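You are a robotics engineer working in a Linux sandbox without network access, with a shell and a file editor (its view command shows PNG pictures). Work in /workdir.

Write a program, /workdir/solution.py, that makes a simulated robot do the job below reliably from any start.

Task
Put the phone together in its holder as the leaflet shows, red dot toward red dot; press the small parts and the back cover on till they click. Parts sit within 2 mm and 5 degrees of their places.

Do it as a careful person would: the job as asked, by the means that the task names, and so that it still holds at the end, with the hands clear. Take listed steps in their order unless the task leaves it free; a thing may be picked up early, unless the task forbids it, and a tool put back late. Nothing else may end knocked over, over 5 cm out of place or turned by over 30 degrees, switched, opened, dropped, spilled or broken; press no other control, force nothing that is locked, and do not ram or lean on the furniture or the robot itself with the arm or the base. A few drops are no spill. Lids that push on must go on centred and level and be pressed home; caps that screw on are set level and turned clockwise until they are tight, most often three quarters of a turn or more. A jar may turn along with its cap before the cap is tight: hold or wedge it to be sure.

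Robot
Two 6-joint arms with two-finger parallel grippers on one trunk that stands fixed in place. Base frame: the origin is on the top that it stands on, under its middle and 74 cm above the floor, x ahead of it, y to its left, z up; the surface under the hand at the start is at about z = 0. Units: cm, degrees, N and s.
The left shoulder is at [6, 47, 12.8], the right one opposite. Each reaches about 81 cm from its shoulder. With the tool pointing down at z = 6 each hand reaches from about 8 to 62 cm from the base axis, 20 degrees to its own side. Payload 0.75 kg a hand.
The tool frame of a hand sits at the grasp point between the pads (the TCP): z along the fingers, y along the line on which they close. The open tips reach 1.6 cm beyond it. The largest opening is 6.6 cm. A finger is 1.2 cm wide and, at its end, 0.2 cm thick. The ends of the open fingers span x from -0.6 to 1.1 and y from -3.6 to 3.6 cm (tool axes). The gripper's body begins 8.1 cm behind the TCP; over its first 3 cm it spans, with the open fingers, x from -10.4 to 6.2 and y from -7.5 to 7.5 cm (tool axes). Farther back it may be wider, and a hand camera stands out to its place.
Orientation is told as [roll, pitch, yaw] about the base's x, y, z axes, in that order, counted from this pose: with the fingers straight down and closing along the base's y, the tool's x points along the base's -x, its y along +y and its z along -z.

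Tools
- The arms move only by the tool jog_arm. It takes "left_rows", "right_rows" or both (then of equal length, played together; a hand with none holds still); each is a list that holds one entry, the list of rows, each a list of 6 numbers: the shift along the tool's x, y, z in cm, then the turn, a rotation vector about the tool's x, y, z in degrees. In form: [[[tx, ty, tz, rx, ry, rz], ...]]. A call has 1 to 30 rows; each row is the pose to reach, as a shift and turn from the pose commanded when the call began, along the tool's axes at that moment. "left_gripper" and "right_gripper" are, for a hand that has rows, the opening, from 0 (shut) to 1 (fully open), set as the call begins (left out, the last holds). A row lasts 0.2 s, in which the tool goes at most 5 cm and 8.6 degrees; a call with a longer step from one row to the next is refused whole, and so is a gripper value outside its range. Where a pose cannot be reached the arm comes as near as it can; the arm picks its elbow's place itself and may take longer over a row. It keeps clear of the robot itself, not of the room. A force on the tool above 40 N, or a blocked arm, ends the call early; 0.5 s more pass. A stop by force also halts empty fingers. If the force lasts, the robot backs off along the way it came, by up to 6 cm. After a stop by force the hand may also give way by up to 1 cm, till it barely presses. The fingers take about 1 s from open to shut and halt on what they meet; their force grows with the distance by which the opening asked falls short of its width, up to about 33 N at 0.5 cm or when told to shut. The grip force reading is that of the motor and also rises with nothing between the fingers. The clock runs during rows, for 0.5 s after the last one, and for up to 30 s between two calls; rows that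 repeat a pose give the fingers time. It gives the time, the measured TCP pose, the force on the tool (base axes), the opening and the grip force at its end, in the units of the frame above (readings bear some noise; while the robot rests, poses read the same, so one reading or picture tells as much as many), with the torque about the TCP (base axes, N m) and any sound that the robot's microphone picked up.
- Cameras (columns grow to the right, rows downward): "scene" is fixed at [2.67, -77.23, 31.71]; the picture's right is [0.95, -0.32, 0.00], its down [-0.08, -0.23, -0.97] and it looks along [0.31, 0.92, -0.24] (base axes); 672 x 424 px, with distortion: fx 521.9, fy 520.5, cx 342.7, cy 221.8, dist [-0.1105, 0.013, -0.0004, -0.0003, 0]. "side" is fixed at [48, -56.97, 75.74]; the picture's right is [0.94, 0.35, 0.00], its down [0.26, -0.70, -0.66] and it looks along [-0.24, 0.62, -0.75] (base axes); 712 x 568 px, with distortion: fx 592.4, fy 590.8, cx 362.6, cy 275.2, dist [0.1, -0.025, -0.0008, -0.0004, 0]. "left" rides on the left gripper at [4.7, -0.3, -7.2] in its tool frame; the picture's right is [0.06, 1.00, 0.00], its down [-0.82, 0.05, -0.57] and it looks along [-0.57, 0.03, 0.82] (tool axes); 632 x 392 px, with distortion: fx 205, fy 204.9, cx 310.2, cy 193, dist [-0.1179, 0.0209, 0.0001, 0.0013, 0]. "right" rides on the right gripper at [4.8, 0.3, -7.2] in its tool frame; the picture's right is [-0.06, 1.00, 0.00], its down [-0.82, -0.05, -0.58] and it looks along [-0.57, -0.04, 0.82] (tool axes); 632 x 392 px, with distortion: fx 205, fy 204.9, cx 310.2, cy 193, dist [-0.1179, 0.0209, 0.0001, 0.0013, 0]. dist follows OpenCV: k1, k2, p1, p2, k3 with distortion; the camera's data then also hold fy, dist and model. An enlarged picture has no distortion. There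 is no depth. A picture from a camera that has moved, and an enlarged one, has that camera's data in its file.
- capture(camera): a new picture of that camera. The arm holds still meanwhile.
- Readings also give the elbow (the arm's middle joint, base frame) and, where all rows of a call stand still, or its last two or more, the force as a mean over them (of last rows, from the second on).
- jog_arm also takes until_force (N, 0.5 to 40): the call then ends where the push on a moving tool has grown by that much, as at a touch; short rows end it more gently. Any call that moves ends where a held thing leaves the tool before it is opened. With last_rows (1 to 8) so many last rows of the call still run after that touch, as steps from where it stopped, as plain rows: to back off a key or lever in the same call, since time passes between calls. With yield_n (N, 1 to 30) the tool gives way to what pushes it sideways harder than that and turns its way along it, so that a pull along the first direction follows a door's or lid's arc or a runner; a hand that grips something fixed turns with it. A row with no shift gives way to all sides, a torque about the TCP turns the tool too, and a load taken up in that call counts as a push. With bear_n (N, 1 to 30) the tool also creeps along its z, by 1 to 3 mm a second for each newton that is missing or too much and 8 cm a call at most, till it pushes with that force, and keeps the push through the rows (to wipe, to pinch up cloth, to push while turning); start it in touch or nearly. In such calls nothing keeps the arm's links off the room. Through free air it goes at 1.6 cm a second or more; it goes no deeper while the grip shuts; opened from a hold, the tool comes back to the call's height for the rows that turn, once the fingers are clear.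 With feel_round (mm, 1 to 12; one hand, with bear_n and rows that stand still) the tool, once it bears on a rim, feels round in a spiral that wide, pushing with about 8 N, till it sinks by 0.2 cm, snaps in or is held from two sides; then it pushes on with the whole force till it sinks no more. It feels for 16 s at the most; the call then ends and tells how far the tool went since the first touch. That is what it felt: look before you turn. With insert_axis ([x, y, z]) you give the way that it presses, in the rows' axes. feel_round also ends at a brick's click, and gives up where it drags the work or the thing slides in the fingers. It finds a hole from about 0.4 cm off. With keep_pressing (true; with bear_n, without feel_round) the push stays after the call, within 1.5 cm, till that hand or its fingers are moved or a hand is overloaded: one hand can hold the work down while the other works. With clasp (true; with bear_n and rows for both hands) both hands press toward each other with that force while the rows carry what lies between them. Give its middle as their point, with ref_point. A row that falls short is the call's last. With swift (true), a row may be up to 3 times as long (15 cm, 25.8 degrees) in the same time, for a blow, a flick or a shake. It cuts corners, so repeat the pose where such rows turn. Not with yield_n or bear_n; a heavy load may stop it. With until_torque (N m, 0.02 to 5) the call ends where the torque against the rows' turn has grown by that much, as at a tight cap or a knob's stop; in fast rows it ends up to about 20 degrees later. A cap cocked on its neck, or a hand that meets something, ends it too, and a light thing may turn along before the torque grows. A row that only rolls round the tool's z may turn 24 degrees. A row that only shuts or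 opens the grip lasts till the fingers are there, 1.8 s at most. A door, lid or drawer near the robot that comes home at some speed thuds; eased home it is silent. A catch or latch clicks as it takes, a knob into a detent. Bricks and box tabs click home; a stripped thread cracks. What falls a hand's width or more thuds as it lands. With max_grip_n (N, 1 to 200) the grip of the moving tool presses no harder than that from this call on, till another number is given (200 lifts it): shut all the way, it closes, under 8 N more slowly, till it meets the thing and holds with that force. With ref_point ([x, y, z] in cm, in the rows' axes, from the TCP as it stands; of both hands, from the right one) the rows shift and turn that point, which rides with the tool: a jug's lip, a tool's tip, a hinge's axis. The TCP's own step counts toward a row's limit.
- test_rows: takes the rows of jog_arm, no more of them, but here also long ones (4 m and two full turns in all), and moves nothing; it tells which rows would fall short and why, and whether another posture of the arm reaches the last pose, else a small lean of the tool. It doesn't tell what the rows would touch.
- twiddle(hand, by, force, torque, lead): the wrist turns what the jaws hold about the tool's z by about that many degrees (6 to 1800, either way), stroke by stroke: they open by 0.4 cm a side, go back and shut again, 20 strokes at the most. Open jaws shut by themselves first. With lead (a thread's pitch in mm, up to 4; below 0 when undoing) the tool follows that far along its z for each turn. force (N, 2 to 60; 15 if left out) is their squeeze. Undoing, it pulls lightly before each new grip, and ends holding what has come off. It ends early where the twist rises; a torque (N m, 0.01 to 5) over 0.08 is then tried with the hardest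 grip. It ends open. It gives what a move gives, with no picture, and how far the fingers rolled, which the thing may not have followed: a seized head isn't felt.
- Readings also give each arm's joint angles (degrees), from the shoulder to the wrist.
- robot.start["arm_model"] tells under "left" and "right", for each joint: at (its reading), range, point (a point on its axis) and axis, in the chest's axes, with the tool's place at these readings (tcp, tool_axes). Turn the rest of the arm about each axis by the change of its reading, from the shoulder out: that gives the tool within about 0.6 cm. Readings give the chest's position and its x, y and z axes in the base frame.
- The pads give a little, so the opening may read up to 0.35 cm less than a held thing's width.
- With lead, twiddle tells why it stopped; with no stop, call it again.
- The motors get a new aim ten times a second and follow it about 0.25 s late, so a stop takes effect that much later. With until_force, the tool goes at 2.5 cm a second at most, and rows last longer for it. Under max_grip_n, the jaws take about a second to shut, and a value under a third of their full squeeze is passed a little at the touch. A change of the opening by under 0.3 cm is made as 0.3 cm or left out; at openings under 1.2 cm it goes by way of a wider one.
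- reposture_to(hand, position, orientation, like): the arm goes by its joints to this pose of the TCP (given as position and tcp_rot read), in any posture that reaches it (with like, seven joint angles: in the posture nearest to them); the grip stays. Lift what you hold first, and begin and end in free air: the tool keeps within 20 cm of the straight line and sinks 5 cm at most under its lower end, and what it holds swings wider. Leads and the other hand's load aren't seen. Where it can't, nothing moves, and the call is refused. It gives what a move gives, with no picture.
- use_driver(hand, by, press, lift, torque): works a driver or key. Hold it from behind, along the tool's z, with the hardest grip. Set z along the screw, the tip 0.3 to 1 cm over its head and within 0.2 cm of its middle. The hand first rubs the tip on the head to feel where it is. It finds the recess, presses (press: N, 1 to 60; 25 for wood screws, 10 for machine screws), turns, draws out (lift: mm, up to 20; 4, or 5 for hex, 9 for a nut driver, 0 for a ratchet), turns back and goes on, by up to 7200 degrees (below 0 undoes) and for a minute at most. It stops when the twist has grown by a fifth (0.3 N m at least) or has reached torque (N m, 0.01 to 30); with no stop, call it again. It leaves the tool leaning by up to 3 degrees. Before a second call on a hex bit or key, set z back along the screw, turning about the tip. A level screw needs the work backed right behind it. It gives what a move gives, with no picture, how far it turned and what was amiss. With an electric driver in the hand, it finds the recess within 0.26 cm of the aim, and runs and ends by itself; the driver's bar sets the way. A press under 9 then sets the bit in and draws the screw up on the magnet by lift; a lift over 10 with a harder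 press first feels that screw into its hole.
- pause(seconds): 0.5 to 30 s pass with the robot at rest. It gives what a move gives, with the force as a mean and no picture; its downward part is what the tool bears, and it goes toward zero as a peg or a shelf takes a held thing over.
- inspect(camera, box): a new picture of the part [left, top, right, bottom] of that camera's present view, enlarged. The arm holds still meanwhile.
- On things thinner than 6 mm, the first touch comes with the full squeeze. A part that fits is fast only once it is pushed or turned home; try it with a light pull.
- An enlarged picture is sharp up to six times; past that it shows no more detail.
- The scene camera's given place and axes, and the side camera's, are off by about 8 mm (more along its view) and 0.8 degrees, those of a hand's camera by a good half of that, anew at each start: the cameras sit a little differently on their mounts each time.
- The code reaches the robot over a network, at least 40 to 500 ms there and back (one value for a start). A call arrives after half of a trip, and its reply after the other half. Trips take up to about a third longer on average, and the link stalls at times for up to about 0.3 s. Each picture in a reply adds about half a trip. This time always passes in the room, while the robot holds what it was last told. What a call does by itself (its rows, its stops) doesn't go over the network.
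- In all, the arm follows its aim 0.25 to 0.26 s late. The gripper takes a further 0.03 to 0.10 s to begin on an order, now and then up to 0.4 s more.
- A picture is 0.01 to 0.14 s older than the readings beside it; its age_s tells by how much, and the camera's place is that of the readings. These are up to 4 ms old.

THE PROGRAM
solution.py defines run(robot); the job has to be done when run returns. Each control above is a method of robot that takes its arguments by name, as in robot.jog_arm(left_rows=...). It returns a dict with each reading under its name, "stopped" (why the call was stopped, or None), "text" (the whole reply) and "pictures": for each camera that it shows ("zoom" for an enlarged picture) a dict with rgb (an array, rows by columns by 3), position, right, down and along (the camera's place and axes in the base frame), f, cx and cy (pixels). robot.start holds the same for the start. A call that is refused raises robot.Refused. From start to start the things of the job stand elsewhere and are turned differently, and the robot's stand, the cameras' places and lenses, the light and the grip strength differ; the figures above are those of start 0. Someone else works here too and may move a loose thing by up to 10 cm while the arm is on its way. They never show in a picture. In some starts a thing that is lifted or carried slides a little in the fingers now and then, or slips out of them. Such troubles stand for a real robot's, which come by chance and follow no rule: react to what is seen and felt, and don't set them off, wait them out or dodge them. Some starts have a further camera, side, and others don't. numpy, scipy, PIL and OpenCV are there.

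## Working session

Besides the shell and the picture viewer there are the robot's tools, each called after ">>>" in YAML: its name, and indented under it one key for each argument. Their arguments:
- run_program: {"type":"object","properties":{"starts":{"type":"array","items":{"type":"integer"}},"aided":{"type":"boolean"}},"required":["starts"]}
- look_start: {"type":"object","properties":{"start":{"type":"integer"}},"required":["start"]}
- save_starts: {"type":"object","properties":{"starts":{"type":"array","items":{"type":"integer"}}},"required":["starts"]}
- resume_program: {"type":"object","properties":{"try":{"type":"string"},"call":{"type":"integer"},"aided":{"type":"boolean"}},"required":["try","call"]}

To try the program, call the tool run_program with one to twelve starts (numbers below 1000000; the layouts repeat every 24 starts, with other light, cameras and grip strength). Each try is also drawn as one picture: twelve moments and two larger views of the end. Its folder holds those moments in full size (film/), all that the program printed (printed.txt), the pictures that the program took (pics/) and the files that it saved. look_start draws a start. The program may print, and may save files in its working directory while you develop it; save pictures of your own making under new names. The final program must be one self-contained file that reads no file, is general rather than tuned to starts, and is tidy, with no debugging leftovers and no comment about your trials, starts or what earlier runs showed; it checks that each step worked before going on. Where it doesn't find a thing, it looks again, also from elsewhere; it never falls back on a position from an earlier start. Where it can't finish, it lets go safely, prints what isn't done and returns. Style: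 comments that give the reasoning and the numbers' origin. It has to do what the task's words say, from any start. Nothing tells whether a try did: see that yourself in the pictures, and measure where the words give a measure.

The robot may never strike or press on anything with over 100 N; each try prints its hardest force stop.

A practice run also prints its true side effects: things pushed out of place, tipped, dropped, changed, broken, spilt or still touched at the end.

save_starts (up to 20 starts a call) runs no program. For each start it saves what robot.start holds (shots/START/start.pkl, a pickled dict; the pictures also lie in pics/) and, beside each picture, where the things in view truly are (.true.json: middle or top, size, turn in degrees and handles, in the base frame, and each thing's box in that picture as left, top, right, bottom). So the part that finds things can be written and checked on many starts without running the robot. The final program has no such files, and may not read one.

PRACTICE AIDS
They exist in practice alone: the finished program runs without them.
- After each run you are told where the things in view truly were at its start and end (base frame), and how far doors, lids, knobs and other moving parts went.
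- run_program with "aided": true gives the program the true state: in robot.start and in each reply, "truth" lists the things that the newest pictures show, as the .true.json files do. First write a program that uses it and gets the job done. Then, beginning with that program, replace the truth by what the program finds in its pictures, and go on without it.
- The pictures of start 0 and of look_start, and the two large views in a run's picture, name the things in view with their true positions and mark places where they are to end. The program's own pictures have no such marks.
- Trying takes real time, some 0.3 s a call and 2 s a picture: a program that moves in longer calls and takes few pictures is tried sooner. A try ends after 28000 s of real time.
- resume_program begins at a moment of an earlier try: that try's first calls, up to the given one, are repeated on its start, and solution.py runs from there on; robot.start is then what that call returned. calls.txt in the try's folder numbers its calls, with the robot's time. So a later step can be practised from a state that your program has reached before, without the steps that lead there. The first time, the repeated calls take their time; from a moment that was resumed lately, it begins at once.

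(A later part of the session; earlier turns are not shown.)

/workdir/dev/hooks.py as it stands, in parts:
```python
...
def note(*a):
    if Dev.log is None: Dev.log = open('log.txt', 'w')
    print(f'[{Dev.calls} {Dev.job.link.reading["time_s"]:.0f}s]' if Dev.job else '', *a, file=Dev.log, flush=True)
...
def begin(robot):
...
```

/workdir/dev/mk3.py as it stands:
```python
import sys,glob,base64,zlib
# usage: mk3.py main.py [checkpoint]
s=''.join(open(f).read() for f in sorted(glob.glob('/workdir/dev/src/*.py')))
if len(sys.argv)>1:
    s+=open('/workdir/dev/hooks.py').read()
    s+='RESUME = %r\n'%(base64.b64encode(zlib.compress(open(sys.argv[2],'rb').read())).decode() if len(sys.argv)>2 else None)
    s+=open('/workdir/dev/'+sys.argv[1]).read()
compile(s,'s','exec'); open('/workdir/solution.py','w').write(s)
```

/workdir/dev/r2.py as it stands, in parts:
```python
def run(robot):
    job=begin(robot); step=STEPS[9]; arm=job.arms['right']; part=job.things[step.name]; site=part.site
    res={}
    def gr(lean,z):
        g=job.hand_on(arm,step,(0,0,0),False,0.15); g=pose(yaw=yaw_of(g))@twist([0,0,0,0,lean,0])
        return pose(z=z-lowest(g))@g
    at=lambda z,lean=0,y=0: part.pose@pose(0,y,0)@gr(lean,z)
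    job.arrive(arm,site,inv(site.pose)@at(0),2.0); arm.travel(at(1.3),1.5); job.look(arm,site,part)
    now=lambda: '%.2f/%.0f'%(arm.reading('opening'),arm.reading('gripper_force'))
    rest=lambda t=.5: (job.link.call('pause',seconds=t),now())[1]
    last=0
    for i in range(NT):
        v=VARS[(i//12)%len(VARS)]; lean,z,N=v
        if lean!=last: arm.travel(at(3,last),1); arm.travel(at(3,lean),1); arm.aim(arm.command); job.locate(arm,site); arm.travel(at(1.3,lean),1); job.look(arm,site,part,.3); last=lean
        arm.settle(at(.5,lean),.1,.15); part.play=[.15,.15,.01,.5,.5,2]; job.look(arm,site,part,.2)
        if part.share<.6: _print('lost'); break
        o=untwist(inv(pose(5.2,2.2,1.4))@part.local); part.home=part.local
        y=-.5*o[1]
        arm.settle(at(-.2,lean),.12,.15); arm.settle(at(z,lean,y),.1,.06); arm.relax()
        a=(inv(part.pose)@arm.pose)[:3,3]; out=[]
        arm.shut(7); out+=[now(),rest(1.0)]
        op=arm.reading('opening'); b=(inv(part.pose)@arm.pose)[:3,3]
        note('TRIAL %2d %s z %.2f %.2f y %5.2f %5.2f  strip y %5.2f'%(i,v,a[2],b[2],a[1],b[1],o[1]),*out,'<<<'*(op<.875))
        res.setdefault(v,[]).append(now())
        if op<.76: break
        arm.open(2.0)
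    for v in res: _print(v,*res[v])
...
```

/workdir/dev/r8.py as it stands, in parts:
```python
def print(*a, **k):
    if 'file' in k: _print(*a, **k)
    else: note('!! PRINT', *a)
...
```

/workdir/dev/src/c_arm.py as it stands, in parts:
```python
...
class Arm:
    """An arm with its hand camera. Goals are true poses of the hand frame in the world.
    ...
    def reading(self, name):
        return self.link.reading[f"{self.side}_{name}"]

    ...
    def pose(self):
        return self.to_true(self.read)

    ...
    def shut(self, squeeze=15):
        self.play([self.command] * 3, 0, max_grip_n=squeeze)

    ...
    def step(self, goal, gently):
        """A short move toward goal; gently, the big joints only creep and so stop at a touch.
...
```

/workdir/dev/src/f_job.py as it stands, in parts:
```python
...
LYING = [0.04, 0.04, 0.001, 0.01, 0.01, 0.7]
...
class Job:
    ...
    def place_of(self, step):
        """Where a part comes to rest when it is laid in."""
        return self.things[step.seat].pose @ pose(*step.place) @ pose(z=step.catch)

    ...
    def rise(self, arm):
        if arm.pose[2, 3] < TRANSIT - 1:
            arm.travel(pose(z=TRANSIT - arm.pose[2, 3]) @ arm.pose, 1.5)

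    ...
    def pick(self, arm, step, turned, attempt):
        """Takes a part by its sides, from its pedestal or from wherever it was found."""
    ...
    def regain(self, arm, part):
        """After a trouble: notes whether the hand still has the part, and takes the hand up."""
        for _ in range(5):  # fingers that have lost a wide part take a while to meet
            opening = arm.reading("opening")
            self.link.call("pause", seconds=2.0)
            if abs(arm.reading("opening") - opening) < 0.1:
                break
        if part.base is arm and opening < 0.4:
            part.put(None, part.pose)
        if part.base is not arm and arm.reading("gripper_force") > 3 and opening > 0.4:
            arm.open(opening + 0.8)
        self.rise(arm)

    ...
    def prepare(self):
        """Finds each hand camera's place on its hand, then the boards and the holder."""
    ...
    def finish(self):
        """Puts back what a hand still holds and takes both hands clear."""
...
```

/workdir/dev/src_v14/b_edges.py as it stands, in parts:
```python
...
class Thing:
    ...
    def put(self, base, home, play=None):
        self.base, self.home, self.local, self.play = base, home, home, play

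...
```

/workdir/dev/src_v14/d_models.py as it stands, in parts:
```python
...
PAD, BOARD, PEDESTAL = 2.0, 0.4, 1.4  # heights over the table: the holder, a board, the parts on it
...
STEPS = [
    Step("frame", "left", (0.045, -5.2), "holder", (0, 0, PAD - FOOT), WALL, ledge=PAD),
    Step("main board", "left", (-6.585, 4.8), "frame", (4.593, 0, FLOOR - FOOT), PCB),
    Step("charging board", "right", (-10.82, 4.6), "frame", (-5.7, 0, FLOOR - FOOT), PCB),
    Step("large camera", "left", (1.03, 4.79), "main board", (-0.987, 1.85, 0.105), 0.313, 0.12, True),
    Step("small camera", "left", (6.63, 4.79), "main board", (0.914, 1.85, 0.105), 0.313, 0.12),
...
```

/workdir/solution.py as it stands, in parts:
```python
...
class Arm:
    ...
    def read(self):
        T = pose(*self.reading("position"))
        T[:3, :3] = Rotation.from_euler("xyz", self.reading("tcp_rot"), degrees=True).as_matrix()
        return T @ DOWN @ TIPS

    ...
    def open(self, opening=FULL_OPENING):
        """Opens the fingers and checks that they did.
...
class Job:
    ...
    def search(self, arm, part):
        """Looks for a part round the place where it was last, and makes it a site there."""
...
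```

>>> run_program:
  starts: [139,140,141,142,143,144,145,146,147,148,149,150]

```text
start 139: the program ran to its end; ended at 1779 s after 1108 calls; force stops 0; side effects: none; picture: runs/127_start139/film.png
truly, at the start (base frame, cm): phone frame middle [17.1, 25.2, 1.8], turned -129.0 degrees; main board middle [29.1, 24.0, 1.5], turned -129.0 degrees; charging board middle [30.2, -18.9, 1.6], turned -71.0 degrees; phone battery middle [26.7, -40.5, 1.6], turned -71.0 degrees; large camera middle [24.3, 18.1, 1.6], turned -129.0 degrees; small camera middle [20.7, 13.8, 1.6], turned -129.0 degrees; loudspeaker middle [29.7, -24.8, 1.6], turned -71.0 degrees; vibration motor middle [34.2, -23.3, 1.6], turned -71.0 degrees; board shield middle [37.6, -33.3, 1.4], turned -71.0 degrees; connector strip middle [33.0, -34.8, 1.3], turned -71.0 degrees; back cover middle [22.3, -27.5, 1.5], turned -71.0 degrees; leaflet middle [58.0, -6.9, 13.3], turned -80.0 degrees; blue parts board middle [29.3, -30.6, 0.7], turned -71.0 degrees; blue parts board middle [21.2, 21.9, 0.7], turned -129.0 degrees
truly, at the end (base frame, cm): phone frame middle [28.9, -1.5, 2.4], turned -90.0 degrees; main board middle [28.8, -6.1, 2.4], turned -90.0 degrees; charging board middle [28.8, 4.2, 2.4], turned -90.0 degrees; phone battery middle [28.9, -0.4, 2.5], turned -90.0 degrees; large camera middle [30.7, -5.1, 2.6], turned -90.0 degrees; small camera middle [30.7, -7.0, 2.6], turned -91.0 degrees; loudspeaker middle [27.4, 4.1, 2.5], turned -90.0 degrees; vibration motor middle [30.4, 4.1, 2.5], turned -90.0 degrees; board shield middle [27.2, -5.8, 2.5], turned -91.0 degrees; connector strip middle [29.1, -0.4, 2.6], turned -90.0 degrees; back cover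 middle [28.9, -1.5, 2.9], turned -90.0 degrees; blue parts board middle [29.2, -30.6, 0.7], turned -72.0 degrees; blue parts board middle [21.1, 22.0, 0.7], turned -129.0 degrees; leaflet middle [58.0, -6.9, 13.3], turned -80.0 degrees
The frame is in its place.
The main board is in its place.
The charging board is in its place.
The large camera is in its place.
The small camera is in its place.
The shield is in its place.
The vibration motor is in its place.
The loudspeaker is in its place.
The battery is in its place.
The connector strip is in its place.
The back cover is in its place.

start 140: the program ran to its end; ended at 1611 s after 1111 calls; force stops 0; side effects: none; picture: runs/127_start140/film.png
truly, at the start (base frame, cm): phone frame middle [20.5, 24.5, 1.8], turned -96.0 degrees; main board middle [31.2, 29.9, 1.5], turned -96.0 degrees; charging board middle [38.2, -16.2, 1.6], turned -100.0 degrees; phone battery middle [24.7, -33.5, 1.6], turned -100.0 degrees; large camera middle [30.3, 22.3, 1.6], turned -96.0 degrees; small camera middle [29.7, 16.8, 1.6], turned -96.0 degrees; loudspeaker middle [34.9, -21.1, 1.6], turned -100.0 degrees; vibration motor middle [39.6, -21.9, 1.6], turned -100.0 degrees; board shield middle [37.7, -32.4, 1.4], turned -100.0 degrees; connector strip middle [33.0, -31.5, 1.3], turned -100.0 degrees; back cover middle [27.2, -19.9, 1.5], turned -100.0 degrees; blue parts board middle [31.7, -26.0, 0.7], turned -100.0 degrees; blue parts board middle [25.7, 23.9, 0.7], turned -96.0 degrees; leaflet middle [59.0, -3.3, 13.3], turned -89.0 degrees
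truly, at the end (base frame, cm): phone frame middle [28.9, -1.5, 2.4], turned -90.0 degrees; main board middle [28.8, -6.1, 2.4], turned -90.0 degrees; charging board middle [28.9, 4.1, 2.4], turned -90.0 degrees; phone battery middle [28.8, -0.5, 2.5], turned -90.0 degrees; large camera middle [30.7, -5.1, 2.6], turned -90.0 degrees; small camera middle [30.7, -7.0, 2.6], turned -90.0 degrees; loudspeaker middle [27.4, 4.1, 2.5], turned -90.0 degrees; vibration motor middle [30.5, 4.1, 2.5], turned -90.0 degrees; board shield middle [27.2, -5.8, 2.5], turned -90.0 degrees; connector strip middle [29.1, -0.4, 2.6], turned -90.0 degrees; back cover middle [28.9, -1.5, 2.9], turned -90.0 degrees; blue parts board middle [31.7, -26.0, 0.7], turned -100.0 degrees; blue parts board middle [25.6, 23.9, 0.7], turned -97.0 degrees; leaflet middle [59.0, -3.3, 13.3], turned -89.0 degrees
The frame is in its place.
The main board is in its place.
The charging board is in its place.
The large camera is in its place.
The small camera is in its place.
The shield is in its place.
The vibration motor is in its place.
The loudspeaker is in its place.
The battery is in its place.
Trying again, since the connector strip was not caught squarely.
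The connector strip is in its place.
The back cover is in its place.

start 141: the program ran to its end; ended at 1445 s after 1138 calls; force stops 0; side effects: none; picture: runs/127_start141/film.png
truly, at the start (base frame, cm): phone frame middle [25.1, 20.3, 1.8], turned -67.0 degrees; main board middle [31.8, 30.3, 1.5], turned -67.0 degrees; charging board middle [34.0, -20.1, 1.6], turned -96.0 degrees; phone battery middle [21.8, -38.2, 1.6], turned -96.0 degrees; large camera middle [34.7, 23.3, 1.6], turned -67.0 degrees; small camera middle [36.9, 18.1, 1.6], turned -67.0 degrees; loudspeaker middle [31.1, -25.2, 1.6], turned -96.0 degrees; vibration motor middle [35.8, -25.7, 1.6], turned -96.0 degrees; board shield middle [34.7, -36.2, 1.4], turned -96.0 degrees; connector strip middle [29.9, -35.7, 1.3], turned -96.0 degrees; back cover middle [23.3, -24.5, 1.5], turned -96.0 degrees; blue parts board middle [29.9, 22.4, 0.7], turned -67.0 degrees; blue parts board middle [28.3, -30.3, 0.7], turned -96.0 degrees; leaflet middle [60.9, -9.6, 13.3], turned -89.0 degrees
truly, at the end (base frame, cm): phone frame middle [28.9, -1.5, 2.4], turned -90.0 degrees; main board middle [28.8, -6.1, 2.4], turned -90.0 degrees; charging board middle [28.8, 4.1, 2.4], turned -90.0 degrees; phone battery middle [28.8, -0.4, 2.5], turned -90.0 degrees; large camera middle [30.7, -5.2, 2.6], turned -89.0 degrees; small camera middle [30.7, -7.1, 2.6], turned -90.0 degrees; loudspeaker middle [27.4, 4.0, 2.5], turned -89.0 degrees; vibration motor middle [30.4, 4.1, 2.5], turned -90.0 degrees; board shield middle [27.2, -5.8, 2.5], turned -89.0 degrees; connector strip middle [29.1, -0.5, 2.6], turned -89.0 degrees; back cover middle [28.9, -1.5, 2.9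], turned -90.0 degrees; blue parts board middle [28.2, -30.3, 0.7], turned -96.0 degrees; blue parts board middle [29.9, 22.4, 0.7], turned -67.0 degrees; leaflet middle [60.9, -9.6, 13.3], turned -89.0 degrees
The frame is in its place.
The main board is in its place.
The charging board is in its place.
The large camera is in its place.
The small camera is in its place.
The shield is in its place.
The vibration motor is in its place.
The loudspeaker is in its place.
The battery is in its place.
Trying again, since the connector strip was not caught squarely.
The connector strip is in its place.
The back cover is in its place.

start 142: the program ran to its end; ended at 1766 s after 1246 calls; force stops 0; side effects: none; picture: runs/127_start142/film.png
truly, at the start (base frame, cm): phone frame middle [28.8, 31.9, 1.8], turned -88.0 degrees; main board middle [38.5, 38.9, 1.5], turned -88.0 degrees; charging board middle [25.9, -8.0, 1.6], turned -78.0 degrees; phone battery middle [20.0, -29.1, 1.6], turned -78.0 degrees; large camera middle [38.9, 31.4, 1.6], turned -88.0 degrees; small camera middle [39.1, 25.8, 1.6], turned -88.0 degrees; loudspeaker middle [24.7, -13.7, 1.6], turned -78.0 degrees; vibration motor middle [29.4, -12.7, 1.6], turned -78.0 degrees; board shield middle [31.6, -23.1, 1.4], turned -78.0 degrees; connector strip middle [26.9, -24.1, 1.3], turned -78.0 degrees; back cover middle [17.1, -15.6, 1.5], turned -78.0 degrees; blue parts board middle [23.7, -19.5, 0.7], turned -78.0 degrees; leaflet middle [60.2, -4.1, 13.3], turned -90.0 degrees; blue parts board middle [34.0, 32.1, 0.7], turned -88.0 degrees
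truly, at the end (base frame, cm): phone frame middle [28.9, 8.5, 2.4], turned -90.0 degrees; main board middle [28.9, 3.9, 2.4], turned -90.0 degrees; charging board middle [28.8, 14.1, 2.4], turned -90.0 degrees; phone battery middle [28.9, 9.6, 2.5], turned -91.0 degrees; large camera middle [30.7, 4.8, 2.6], turned -91.0 degrees; small camera middle [30.7, 2.9, 2.6], turned -90.0 degrees; loudspeaker middle [27.4, 14.1, 2.5], turned -90.0 degrees; vibration motor middle [30.4, 14.1, 2.5], turned -90.0 degrees; board shield middle [27.3, 4.2, 2.5], turned -90.0 degrees; connector strip middle [29.2, 9.5, 2.6], turned -89.0 degrees; back cover middle [28.9, 8.5, 2.9], turned -90.0 degrees; blue parts board middle [34.0, 32.2, 0.7], turned -88.0 degrees; blue parts board middle [23.7, -19.5, 0.7], turned -78.0 degrees; leaflet middle [60.2, -4.1, 13.3], turned -90.0 degrees
The frame is in its place.
The main board is in its place.
The charging board is in its place.
The large camera is in its place.
The small camera is in its place.
The shield is in its place.
The vibration motor is in its place.
The loudspeaker is in its place.
The battery is in its place.
Trying again, since the connector strip was not caught squarely.
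The connector strip is in its place.
The back cover is in its place.

start 143: the program ran to its end; ended at 1637 s after 1016 calls; force stops 0; side effects: none; picture: runs/127_start143/film.png
truly, at the start (base frame, cm): phone frame middle [24.8, 21.9, 1.8], turned -82.0 degrees; main board middle [33.8, 29.8, 1.5], turned -82.0 degrees; charging board middle [37.8, -13.4, 1.6], turned -84.0 degrees; phone battery middle [29.7, -33.8, 1.6], turned -84.0 degrees; large camera middle [34.8, 22.2, 1.6], turned -82.0 degrees; small camera middle [35.5, 16.7, 1.6], turned -82.0 degrees; loudspeaker middle [36.0, -19.0, 1.6], turned -84.0 degrees; vibration motor middle [40.7, -18.5, 1.6], turned -84.0 degrees; board shield middle [41.9, -29.1, 1.4], turned -84.0 degrees; connector strip middle [37.1, -29.6, 1.3], turned -84.0 degrees; back cover middle [28.2, -20.1, 1.5], turned -84.0 degrees; blue parts board middle [34.3, -24.7, 0.7], turned -84.0 degrees; blue parts board middle [29.9, 22.6, 0.7], turned -82.0 degrees; leaflet middle [60.1, -2.6, 13.3], turned -82.0 degrees
truly, at the end (base frame, cm): phone frame middle [28.9, -1.5, 2.4], turned -90.0 degrees; main board middle [28.8, -6.1, 2.4], turned -90.0 degrees; charging board middle [28.8, 4.1, 2.4], turned -90.0 degrees; phone battery middle [28.8, -0.4, 2.5], turned -90.0 degrees; large camera middle [30.7, -5.1, 2.6], turned -90.0 degrees; small camera middle [30.7, -7.0, 2.6], turned -89.0 degrees; loudspeaker middle [27.4, 4.1, 2.5], turned -90.0 degrees; vibration motor middle [30.4, 4.1, 2.5], turned -90.0 degrees; board shield middle [27.2, -5.8, 2.5], turned -89.0 degrees; connector strip middle [29.1, -0.4, 2.6], turned -89.0 degrees; back cover middle [28.9, -1.5, 2.9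], turned -90.0 degrees; blue parts board middle [34.2, -24.7, 0.7], turned -84.0 degrees; blue parts board middle [29.9, 22.6, 0.7], turned -82.0 degrees; leaflet middle [60.1, -2.6, 13.3], turned -82.0 degrees
The frame is in its place.
The main board is in its place.
The charging board is in its place.
The large camera is in its place.
The small camera is in its place.
The shield is in its place.
The vibration motor is in its place.
The loudspeaker is in its place.
The battery is in its place.
The connector strip is in its place.
The back cover is in its place.

start 144: the program ran to its end; ended at 1508 s after 1196 calls; force stops 0; side effects: none; picture: runs/127_start144/film.png
truly, at the start (base frame, cm): phone frame middle [28.1, 29.3, 1.8], turned -79.0 degrees; main board middle [36.6, 37.7, 1.5], turned -79.0 degrees; charging board middle [33.8, -10.2, 1.6], turned -84.0 degrees; phone battery middle [25.6, -30.5, 1.6], turned -84.0 degrees; large camera middle [38.1, 30.3, 1.6], turned -79.0 degrees; small camera middle [39.1, 24.8, 1.6], turned -79.0 degrees; loudspeaker middle [32.0, -15.8, 1.6], turned -84.0 degrees; vibration motor middle [36.8, -15.3, 1.6], turned -84.0 degrees; board shield middle [37.8, -25.9, 1.4], turned -84.0 degrees; connector strip middle [33.0, -26.3, 1.3], turned -84.0 degrees; back cover middle [24.2, -16.8, 1.5], turned -84.0 degrees; blue parts board middle [30.3, -21.4, 0.7], turned -84.0 degrees; blue parts board middle [33.2, 30.4, 0.7], turned -79.0 degrees; leaflet middle [62.0, 4.0, 13.3], turned -87.0 degrees
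truly, at the end (base frame, cm): phone frame middle [28.9, 8.5, 2.4], turned -90.0 degrees; main board middle [28.8, 3.8, 2.4], turned -90.0 degrees; charging board middle [28.9, 14.1, 2.4], turned -90.0 degrees; phone battery middle [28.8, 9.5, 2.5], turned -90.0 degrees; large camera middle [30.7, 4.8, 2.6], turned -92.0 degrees; small camera middle [30.7, 2.9, 2.6], turned -88.0 degrees; loudspeaker middle [27.4, 14.0, 2.5], turned -90.0 degrees; vibration motor middle [30.5, 14.0, 2.5], turned -90.0 degrees; board shield middle [27.2, 4.2, 2.5], turned -91.0 degrees; connector strip middle [29.1, 9.5, 2.6], turned -90.0 degrees; back cover middle [28.9, 8.5, 2.9], turned -91.0 degrees; blue parts board middle [33.2, 30.4, 0.7], turned -79.0 degrees; blue parts board middle [30.0, -21.4, 0.7], turned -84.0 degrees; leaflet middle [62.0, 4.0, 13.3], turned -87.0 degrees
The frame is in its place.
The main board is in its place.
The charging board is in its place.
The large camera is in its place.
The small camera is in its place.
The shield is in its place.
The vibration motor is in its place.
The loudspeaker is in its place.
The battery is in its place.
Trying again, since the connector strip was not caught squarely.
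The connector strip is in its place.
The back cover is in its place.

start 145: the program ran to its end; ended at 1532 s after 1052 calls; force stops 0; side effects: none; picture: runs/127_start145/film.png
truly, at the start (base frame, cm): phone frame middle [19.6, 24.6, 1.8], turned -57.0 degrees; main board middle [24.4, 35.6, 1.5], turned -57.0 degrees; charging board middle [40.3, -18.6, 1.6], turned -101.0 degrees; phone battery middle [26.7, -35.9, 1.6], turned -101.0 degrees; large camera middle [28.6, 29.2, 1.6], turned -57.0 degrees; small camera middle [31.6, 24.5, 1.6], turned -57.0 degrees; loudspeaker middle [36.9, -23.5, 1.6], turned -101.0 degrees; vibration motor middle [41.7, -24.4, 1.6], turned -101.0 degrees; board shield middle [39.7, -34.8, 1.4], turned -101.0 degrees; connector strip middle [35.0, -33.9, 1.3], turned -101.0 degrees; back cover middle [29.2, -22.3, 1.5], turned -101.0 degrees; blue parts board middle [33.8, -28.4, 0.7], turned -101.0 degrees; leaflet middle [61.9, -7.0, 13.3], turned -86.0 degrees; blue parts board middle [24.0, 27.4, 0.7], turned -57.0 degrees
truly, at the end (base frame, cm): phone frame middle [28.9, -1.5, 2.4], turned -90.0 degrees; main board middle [28.8, -6.1, 2.4], turned -90.0 degrees; charging board middle [28.8, 4.1, 2.4], turned -90.0 degrees; phone battery middle [28.9, -0.5, 2.5], turned -90.0 degrees; large camera middle [30.7, -5.1, 2.6], turned -90.0 degrees; small camera middle [30.7, -7.0, 2.6], turned -90.0 degrees; loudspeaker middle [27.4, 4.1, 2.5], turned -90.0 degrees; vibration motor middle [30.4, 4.1, 2.5], turned -90.0 degrees; board shield middle [27.2, -5.7, 2.5], turned -89.0 degrees; connector strip middle [29.1, -0.4, 2.6], turned -89.0 degrees; back cover middle [28.9,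 -1.5, 2.9], turned -90.0 degrees; blue parts board middle [33.7, -28.4, 0.7], turned -101.0 degrees; blue parts board middle [24.0, 27.4, 0.7], turned -57.0 degrees; leaflet middle [61.9, -7.0, 13.3], turned -86.0 degrees
The frame is in its place.
The main board is in its place.
The charging board is in its place.
The large camera is in its place.
The small camera is in its place.
The shield is in its place.
The vibration motor is in its place.
The loudspeaker is in its place.
The battery is in its place.
The connector strip is in its place.
The back cover is in its place.

start 146: the program ran to its end; ended at 1674 s after 1121 calls; force stops 0; side effects: none; picture: runs/127_start146/film.png
truly, at the start (base frame, cm): phone frame middle [26.2, 28.5, 1.8], turned -114.0 degrees; main board middle [38.0, 30.5, 1.5], turned -114.0 degrees; charging board middle [33.2, -15.9, 1.6], turned -115.0 degrees; phone battery middle [15.8, -29.3, 1.6], turned -115.0 degrees; large camera middle [35.0, 23.6, 1.6], turned -114.0 degrees; small camera middle [32.7, 18.4, 1.6], turned -114.0 degrees; loudspeaker middle [28.8, -19.8, 1.6], turned -115.0 degrees; vibration motor middle [33.1, -21.9, 1.6], turned -115.0 degrees; board shield middle [28.7, -31.5, 1.4], turned -115.0 degrees; connector strip middle [24.3, -29.5, 1.3], turned -115.0 degrees; back cover middle [21.6, -16.8, 1.5], turned -115.0 degrees; blue parts board middle [24.5, -23.8, 0.7], turned -115.0 degrees; leaflet middle [58.3, 12.4, 13.3], turned -95.0 degrees; blue parts board middle [31.0, 26.4, 0.7], turned -114.0 degrees
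truly, at the end (base frame, cm): phone frame middle [28.9, 3.5, 2.4], turned -90.0 degrees; main board middle [28.8, -1.2, 2.4], turned -90.0 degrees; charging board middle [28.8, 9.1, 2.4], turned -90.0 degrees; phone battery middle [28.8, 4.6, 2.5], turned -90.0 degrees; large camera middle [30.7, -0.2, 2.6], turned -90.0 degrees; small camera middle [30.7, -2.1, 2.6], turned -88.0 degrees; loudspeaker middle [27.4, 9.0, 2.5], turned -89.0 degrees; vibration motor middle [30.4, 9.0, 2.5], turned -89.0 degrees; board shield middle [27.2, -0.8, 2.5], turned -90.0 degrees; connector strip middle [29.1, 4.5, 2.6], turned -89.0 degrees; back cover middle [28.9, 3.5, 2.9], turned -90.0 degrees; blue parts board middle [31.0, 26.4, 0.7], turned -114.0 degrees; blue parts board middle [24.2, -23.7, 0.7], turned -115.0 degrees; leaflet middle [58.3, 12.4, 13.3], turned -95.0 degrees
The frame is in its place.
The main board is in its place.
The charging board is in its place.
The large camera is in its place.
The small camera is in its place.
The shield is in its place.
The vibration motor is in its place.
The loudspeaker is in its place.
The battery is in its place.
Trying again, since the connector strip was not caught squarely.
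The connector strip is in its place.
The back cover is in its place.

start 147: the program ran to its end; ended at 1335 s after 1034 calls; force stops 0; side effects: none; picture: runs/127_start147/film.png
truly, at the start (base frame, cm): phone frame middle [28.8, 25.7, 1.8], turned -73.0 degrees; main board middle [36.4, 34.9, 1.5], turned -73.0 degrees; charging board middle [41.7, -21.5, 1.6], turned -99.0 degrees; phone battery middle [28.8, -39.2, 1.6], turned -99.0 degrees; large camera middle [38.6, 27.7, 1.6], turned -73.0 degrees; small camera middle [40.3, 22.3, 1.6], turned -73.0 degrees; loudspeaker middle [38.6, -26.5, 1.6], turned -99.0 degrees; vibration motor middle [43.3, -27.2, 1.6], turned -99.0 degrees; board shield middle [41.7, -37.7, 1.4], turned -99.0 degrees; connector strip middle [37.0, -37.0, 1.3], turned -99.0 degrees; back cover middle [30.8, -25.5, 1.5], turned -99.0 degrees; leaflet middle [59.8, -0.5, 13.3], turned -91.0 degrees; blue parts board middle [33.7, 27.2, 0.7], turned -73.0 degrees; blue parts board middle [35.6, -31.5, 0.7], turned -99.0 degrees
truly, at the end (base frame, cm): phone frame middle [28.9, -1.5, 2.4], turned -90.0 degrees; main board middle [28.8, -6.1, 2.4], turned -89.0 degrees; charging board middle [28.8, 4.1, 2.4], turned -90.0 degrees; phone battery middle [28.9, -0.5, 2.5], turned -90.0 degrees; large camera middle [30.7, -5.1, 2.6], turned -89.0 degrees; small camera middle [30.7, -7.0, 2.6], turned -89.0 degrees; loudspeaker middle [27.4, 4.0, 2.5], turned -90.0 degrees; vibration motor middle [30.4, 4.0, 2.5], turned -90.0 degrees; board shield middle [27.2, -5.8, 2.5], turned -90.0 degrees; connector strip middle [29.1, -0.4, 2.6], turned -89.0 degrees; back cover middle [28.9, -1.5, 2.9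], turned -90.0 degrees; blue parts board middle [35.4, -31.5, 0.7], turned -99.0 degrees; blue parts board middle [33.6, 27.2, 0.7], turned -73.0 degrees; leaflet middle [59.8, -0.5, 13.3], turned -91.0 degrees
The frame is in its place.
The main board is in its place.
The charging board is in its place.
The large camera is in its place.
The small camera is in its place.
The shield is in its place.
The vibration motor is in its place.
The loudspeaker is in its place.
The battery is in its place.
The connector strip is in its place.
The back cover is in its place.

start 148: the program ran to its end; ended at 1632 s after 1093 calls; force stops 0; side effects: none; picture: runs/127_start148/film.png
truly, at the start (base frame, cm): phone frame middle [18.9, 24.5, 1.8], turned -72.0 degrees; main board middle [26.4, 33.8, 1.5], turned -72.0 degrees; charging board middle [34.7, -18.6, 1.6], turned -102.0 degrees; phone battery middle [20.8, -35.6, 1.6], turned -102.0 degrees; large camera middle [28.7, 26.6, 1.6], turned -72.0 degrees; small camera middle [30.4, 21.3, 1.6], turned -72.0 degrees; loudspeaker middle [31.3, -23.4, 1.6], turned -102.0 degrees; vibration motor middle [36.0, -24.4, 1.6], turned -102.0 degrees; board shield middle [33.8, -34.8, 1.4], turned -102.0 degrees; connector strip middle [29.1, -33.8, 1.3], turned -102.0 degrees; back cover middle [23.6, -22.1, 1.5], turned -102.0 degrees; blue parts board middle [28.0, -28.3, 0.7], turned -102.0 degrees; leaflet middle [57.8, -11.7, 13.3], turned -100.0 degrees; blue parts board middle [23.8, 26.1, 0.7], turned -72.0 degrees
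truly, at the end (base frame, cm): phone frame middle [28.9, -1.5, 2.4], turned -90.0 degrees; main board middle [28.8, -6.1, 2.4], turned -90.0 degrees; charging board middle [28.8, 4.1, 2.4], turned -90.0 degrees; phone battery middle [28.9, -0.4, 2.5], turned -90.0 degrees; large camera middle [30.7, -5.1, 2.6], turned -89.0 degrees; small camera middle [30.7, -7.0, 2.6], turned -89.0 degrees; loudspeaker middle [27.4, 4.1, 2.5], turned -90.0 degrees; vibration motor middle [30.4, 4.1, 2.5], turned -90.0 degrees; board shield middle [27.2, -5.8, 2.5], turned -90.0 degrees; connector strip middle [29.1, -0.4, 2.6], turned -90.0 degrees; back cover middle [28.9, -1.5, 2.9], turned -90.0 degrees; blue parts board middle [28.0, -28.3, 0.7], turned -102.0 degrees; blue parts board middle [23.8, 26.1, 0.7], turned -72.0 degrees; leaflet middle [57.8, -11.7, 13.3], turned -100.0 degrees
The frame is in its place.
The main board is in its place.
The charging board is in its place.
The large camera is in its place.
The small camera is in its place.
The shield is in its place.
The vibration motor is in its place.
The loudspeaker is in its place.
The battery is in its place.
The connector strip is in its place.
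The back cover is in its place.

start 149: the program ran to its end; ended at 1526 s after 1141 calls; force stops 0; side effects: none; picture: runs/127_start149/film.png
truly, at the start (base frame, cm): phone frame middle [22.7, 25.7, 1.8], turned -90.0 degrees; main board middle [32.6, 32.3, 1.5], turned -90.0 degrees; charging board middle [24.7, -13.7, 1.6], turned -108.0 degrees; phone battery middle [8.9, -28.9, 1.6], turned -108.0 degrees; large camera middle [32.7, 24.7, 1.6], turned -90.0 degrees; small camera middle [32.7, 19.1, 1.6], turned -90.0 degrees; loudspeaker middle [20.7, -18.0, 1.6], turned -108.0 degrees; vibration motor middle [25.3, -19.5, 1.6], turned -108.0 degrees; board shield middle [22.0, -29.6, 1.4], turned -108.0 degrees; connector strip middle [17.4, -28.1, 1.3], turned -108.0 degrees; back cover middle [13.3, -15.8, 1.5], turned -108.0 degrees; leaflet middle [52.9, -9.7, 13.3], turned -83.0 degrees; blue parts board middle [16.9, -22.5, 0.7], turned -108.0 degrees; blue parts board middle [27.9, 25.7, 0.7], turned -90.0 degrees
truly, at the end (base frame, cm): phone frame middle [23.9, 3.5, 2.4], turned -90.0 degrees; main board middle [23.9, -1.2, 2.4], turned -90.0 degrees; charging board middle [23.8, 9.1, 2.4], turned -90.0 degrees; phone battery middle [23.9, 4.6, 2.5], turned -90.0 degrees; large camera middle [25.7, -0.2, 2.6], turned -90.0 degrees; small camera middle [25.7, -2.1, 2.6], turned -92.0 degrees; loudspeaker middle [22.4, 9.1, 2.5], turned -90.0 degrees; vibration motor middle [25.4, 9.1, 2.5], turned -90.0 degrees; board shield middle [22.3, -0.8, 2.5], turned -89.0 degrees; connector strip middle [24.1, 4.5, 2.6], turned -89.0 degrees; back cover middle [23.9, 3.5, 2.9], turned -90.0 degrees; blue parts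 board middle [27.9, 25.7, 0.7], turned -90.0 degrees; blue parts board middle [16.9, -22.5, 0.7], turned -108.0 degrees; leaflet middle [52.9, -9.7, 13.3], turned -83.0 degrees
The frame is in its place.
The main board is in its place.
The charging board is in its place.
The large camera is in its place.
The small camera is in its place.
The shield is in its place.
Trying again, since the vibration motor was not caught squarely.
The vibration motor is in its place.
The loudspeaker is in its place.
The battery is in its place.
The connector strip is in its place.
The back cover is in its place.

start 150: the program ran to its end; ended at 1260 s after 1040 calls; force stops 0; side effects: none; picture: runs/127_start150/film.png
truly, at the start (base frame, cm): phone frame middle [26.7, 29.3, 1.8], turned -103.0 degrees; main board middle [37.9, 33.5, 1.5], turned -103.0 degrees; charging board middle [27.6, -16.0, 1.6], turned -61.0 degrees; phone battery middle [28.0, -37.9, 1.6], turned -61.0 degrees; large camera middle [36.2, 26.1, 1.6], turned -103.0 degrees; small camera middle [35.0, 20.6, 1.6], turned -103.0 degrees; loudspeaker middle [28.1, -21.9, 1.6], turned -61.0 degrees; vibration motor middle [32.3, -19.6, 1.6], turned -61.0 degrees; board shield middle [37.4, -28.9, 1.4], turned -61.0 degrees; connector strip middle [33.2, -31.2, 1.3], turned -61.0 degrees; back cover middle [21.4, -25.8, 1.5], turned -61.0 degrees; blue parts board middle [28.8, -27.7, 0.7], turned -61.0 degrees; leaflet middle [55.7, 4.7, 13.3], turned -89.0 degrees; blue parts board middle [31.8, 28.1, 0.7], turned -103.0 degrees
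truly, at the end (base frame, cm): phone frame middle [28.9, 3.5, 2.4], turned -90.0 degrees; main board middle [28.8, -1.2, 2.4], turned -90.0 degrees; charging board middle [28.8, 9.1, 2.4], turned -90.0 degrees; phone battery middle [28.9, 4.6, 2.5], turned -90.0 degrees; large camera middle [30.7, -0.2, 2.6], turned -91.0 degrees; small camera middle [30.7, -2.1, 2.6], turned -90.0 degrees; loudspeaker middle [27.4, 9.0, 2.5], turned -90.0 degrees; vibration motor middle [30.4, 9.0, 2.5], turned -88.0 degrees; board shield middle [27.2, -0.8, 2.5], turned -91.0 degrees; connector strip middle [29.1, 4.5, 2.6], turned -89.0 degrees; back cover middle [28.9, 3.5, 2.9], turned -89.0 degrees; blue parts board middle [31.7, 28.1, 0.7], turned -103.0 degrees; blue parts board middle [28.5, -27.8, 0.7], turned -61.0 degrees; leaflet middle [55.7, 4.7, 13.3], turned -89.0 degrees
The frame is in its place.
The main board is in its place.
The charging board is in its place.
The large camera is in its place.
The small camera is in its place.
The shield is in its place.
The vibration motor is in its place.
The loudspeaker is in its place.
The battery is in its place.
The connector strip is in its place.
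The back cover is in its place.
```

```bash
cd /workdir/dev; cp /workdir/solution.py good_127.py; cp -r src src_v15; cat > z9.py <<'E'
import sys,glob,re
for r in sys.argv[1:]:
  out=[]
  for f in sorted(glob.glob(f'/workdir/runs/{r}_start*/log.txt')):
    t=open(f).read(); i=t.find('pick connector strip')
    if i<0: continue
    t=t[i:]; m=re.search(r'grip \(7,\) \{\} (\S+) (\S+)',t)
    if not m: continue
    u=t[m.end():]; j=u.find('checkpoint'); ms=re.findall(r'measure connector strip in hand \d+ share (\S+) off \[(.*?)\]',u[:j])
    out.append('%s/%.0f:%s'%(m[1],float(m[2]),'%.0f'%float(ms[-1][1].split()[3]) if ms else 'X'))
  print(r,*out)
E
python3 z9.py 099 101 103 104 105 110 123; grep -h -A3 'pick vibration' ../runs/123_start*/log.txt >/dev/null; python3 - <<'E'
import glob,re
for r in ('110','123'):
  o=[]
  for f in sorted(glob.glob(f'/workdir/runs/{r}_start*/log.txt')):
    t=open(f).read(); t=t[t.find('pick vibration'):]; m=re.search(r'grip \(7,\) \{\} (\S+) (\S+)',t); o.append('%s/%.0f'%(m[1],float(m[2])))
  print('motor',r,*o)
E
```

```text
099
101
103 0.91/19:-0 0.94/15:0 0.8/18:0 0.91/16:-0 0.86/6:0 0.93/8:-0 0.9/16:0 0.94/8:0 0.83/13:0 0.91/17:-0 0.91/16:0 0.95/6:0
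104 0.92/16:0 0.94/12:0 0.94/15:0 0.89/17:-0 0.96/6:-0 0.92/14:0 0.9/13:0 0.9/13:0 0.9/20:0 0.92/16:-0 0.9/11:0 0.88/18:0
105 0.92/16:-0 0.94/4:0 0.91/19:-0 0.87/18:0 0.94/11:0 0.8/22:0 0.82/17:-0 0.73/19:-0 0.92/15:-0 0.91/17:0 0.9/16:-0 0.9/12:0
110 0.92/15:0 0.94/5:-0 0.92/14:0 0.94/12:-0 0.86/18:X 0.94/5:0 0.94/11:-0 0.94/8:0 0.88/17:0 0.92/16:-0 0.94/8:0 0.93/6:0
123 0.95/8:-0 0.92/6:13 0.92/7:9 0.91/16:-0 0.95/8:-0 0.96/5:0 0.92/19:0 0.9/14:-7 0.92/15:-0 0.95/9:-4 0.93/8:0 0.86/16:X
motor 110 0.93/14 0.91/17 0.94/7 0.94/16 0.92/18 0.91/15 0.91/14 0.92/16 0.92/17 0.92/14 0.91/16 0.93/12
motor 123 0.95/8 0.97/4 0.92/16 0.96/6 0.92/15 0.92/18 0.92/16 0.9/18 0.95/8 0.9/16 0.97/5 0.92/12
```

```bash
cd /workdir/dev; cat > r5.py <<'E'
class Done(Exception): pass
def run(robot):
    job=begin(robot); job.prepare(); step=STEPS[9]; arm=job.arms['right']; part=job.things[step.name]
    job.things['frame'].put(job.holder,pose(*STEPS[0].place)); seat=job.place_of(step); job.things['frame'].put(job.things['left'],pose(*STEPS[0].slot,PEDESTAL),LYING)
    job.place_of=lambda s: seat
    hand_on=Job.hand_on; shut=Arm.shut; res={}; V=[25,0,35]
    def myshut(self,N=15):
        shut(self,N)
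        if N==7: raise Done()
    Arm.shut=myshut
    try:
      for i in range(24):
        v=V[i%3]
        Job.hand_on=lambda j,a,s,spot,t,b=0,least=0: hand_on(j,a,s,spot,t,b,v)
        try: job.pick(arm,step,False,0)
        except Done: pass
        op=arm.reading('opening'); res.setdefault(v,[]).append('%.2f/%.0f'%(op,arm.reading('gripper_force')))
        arm.open(op+.8); job.rise(arm)
    except Trouble as t: res['END']=[str(t)]
    for v in res: note('RES',v,*res[v])
    job.finish()
E
python3 mk3.py r5.py
```

```text
(no output)
```

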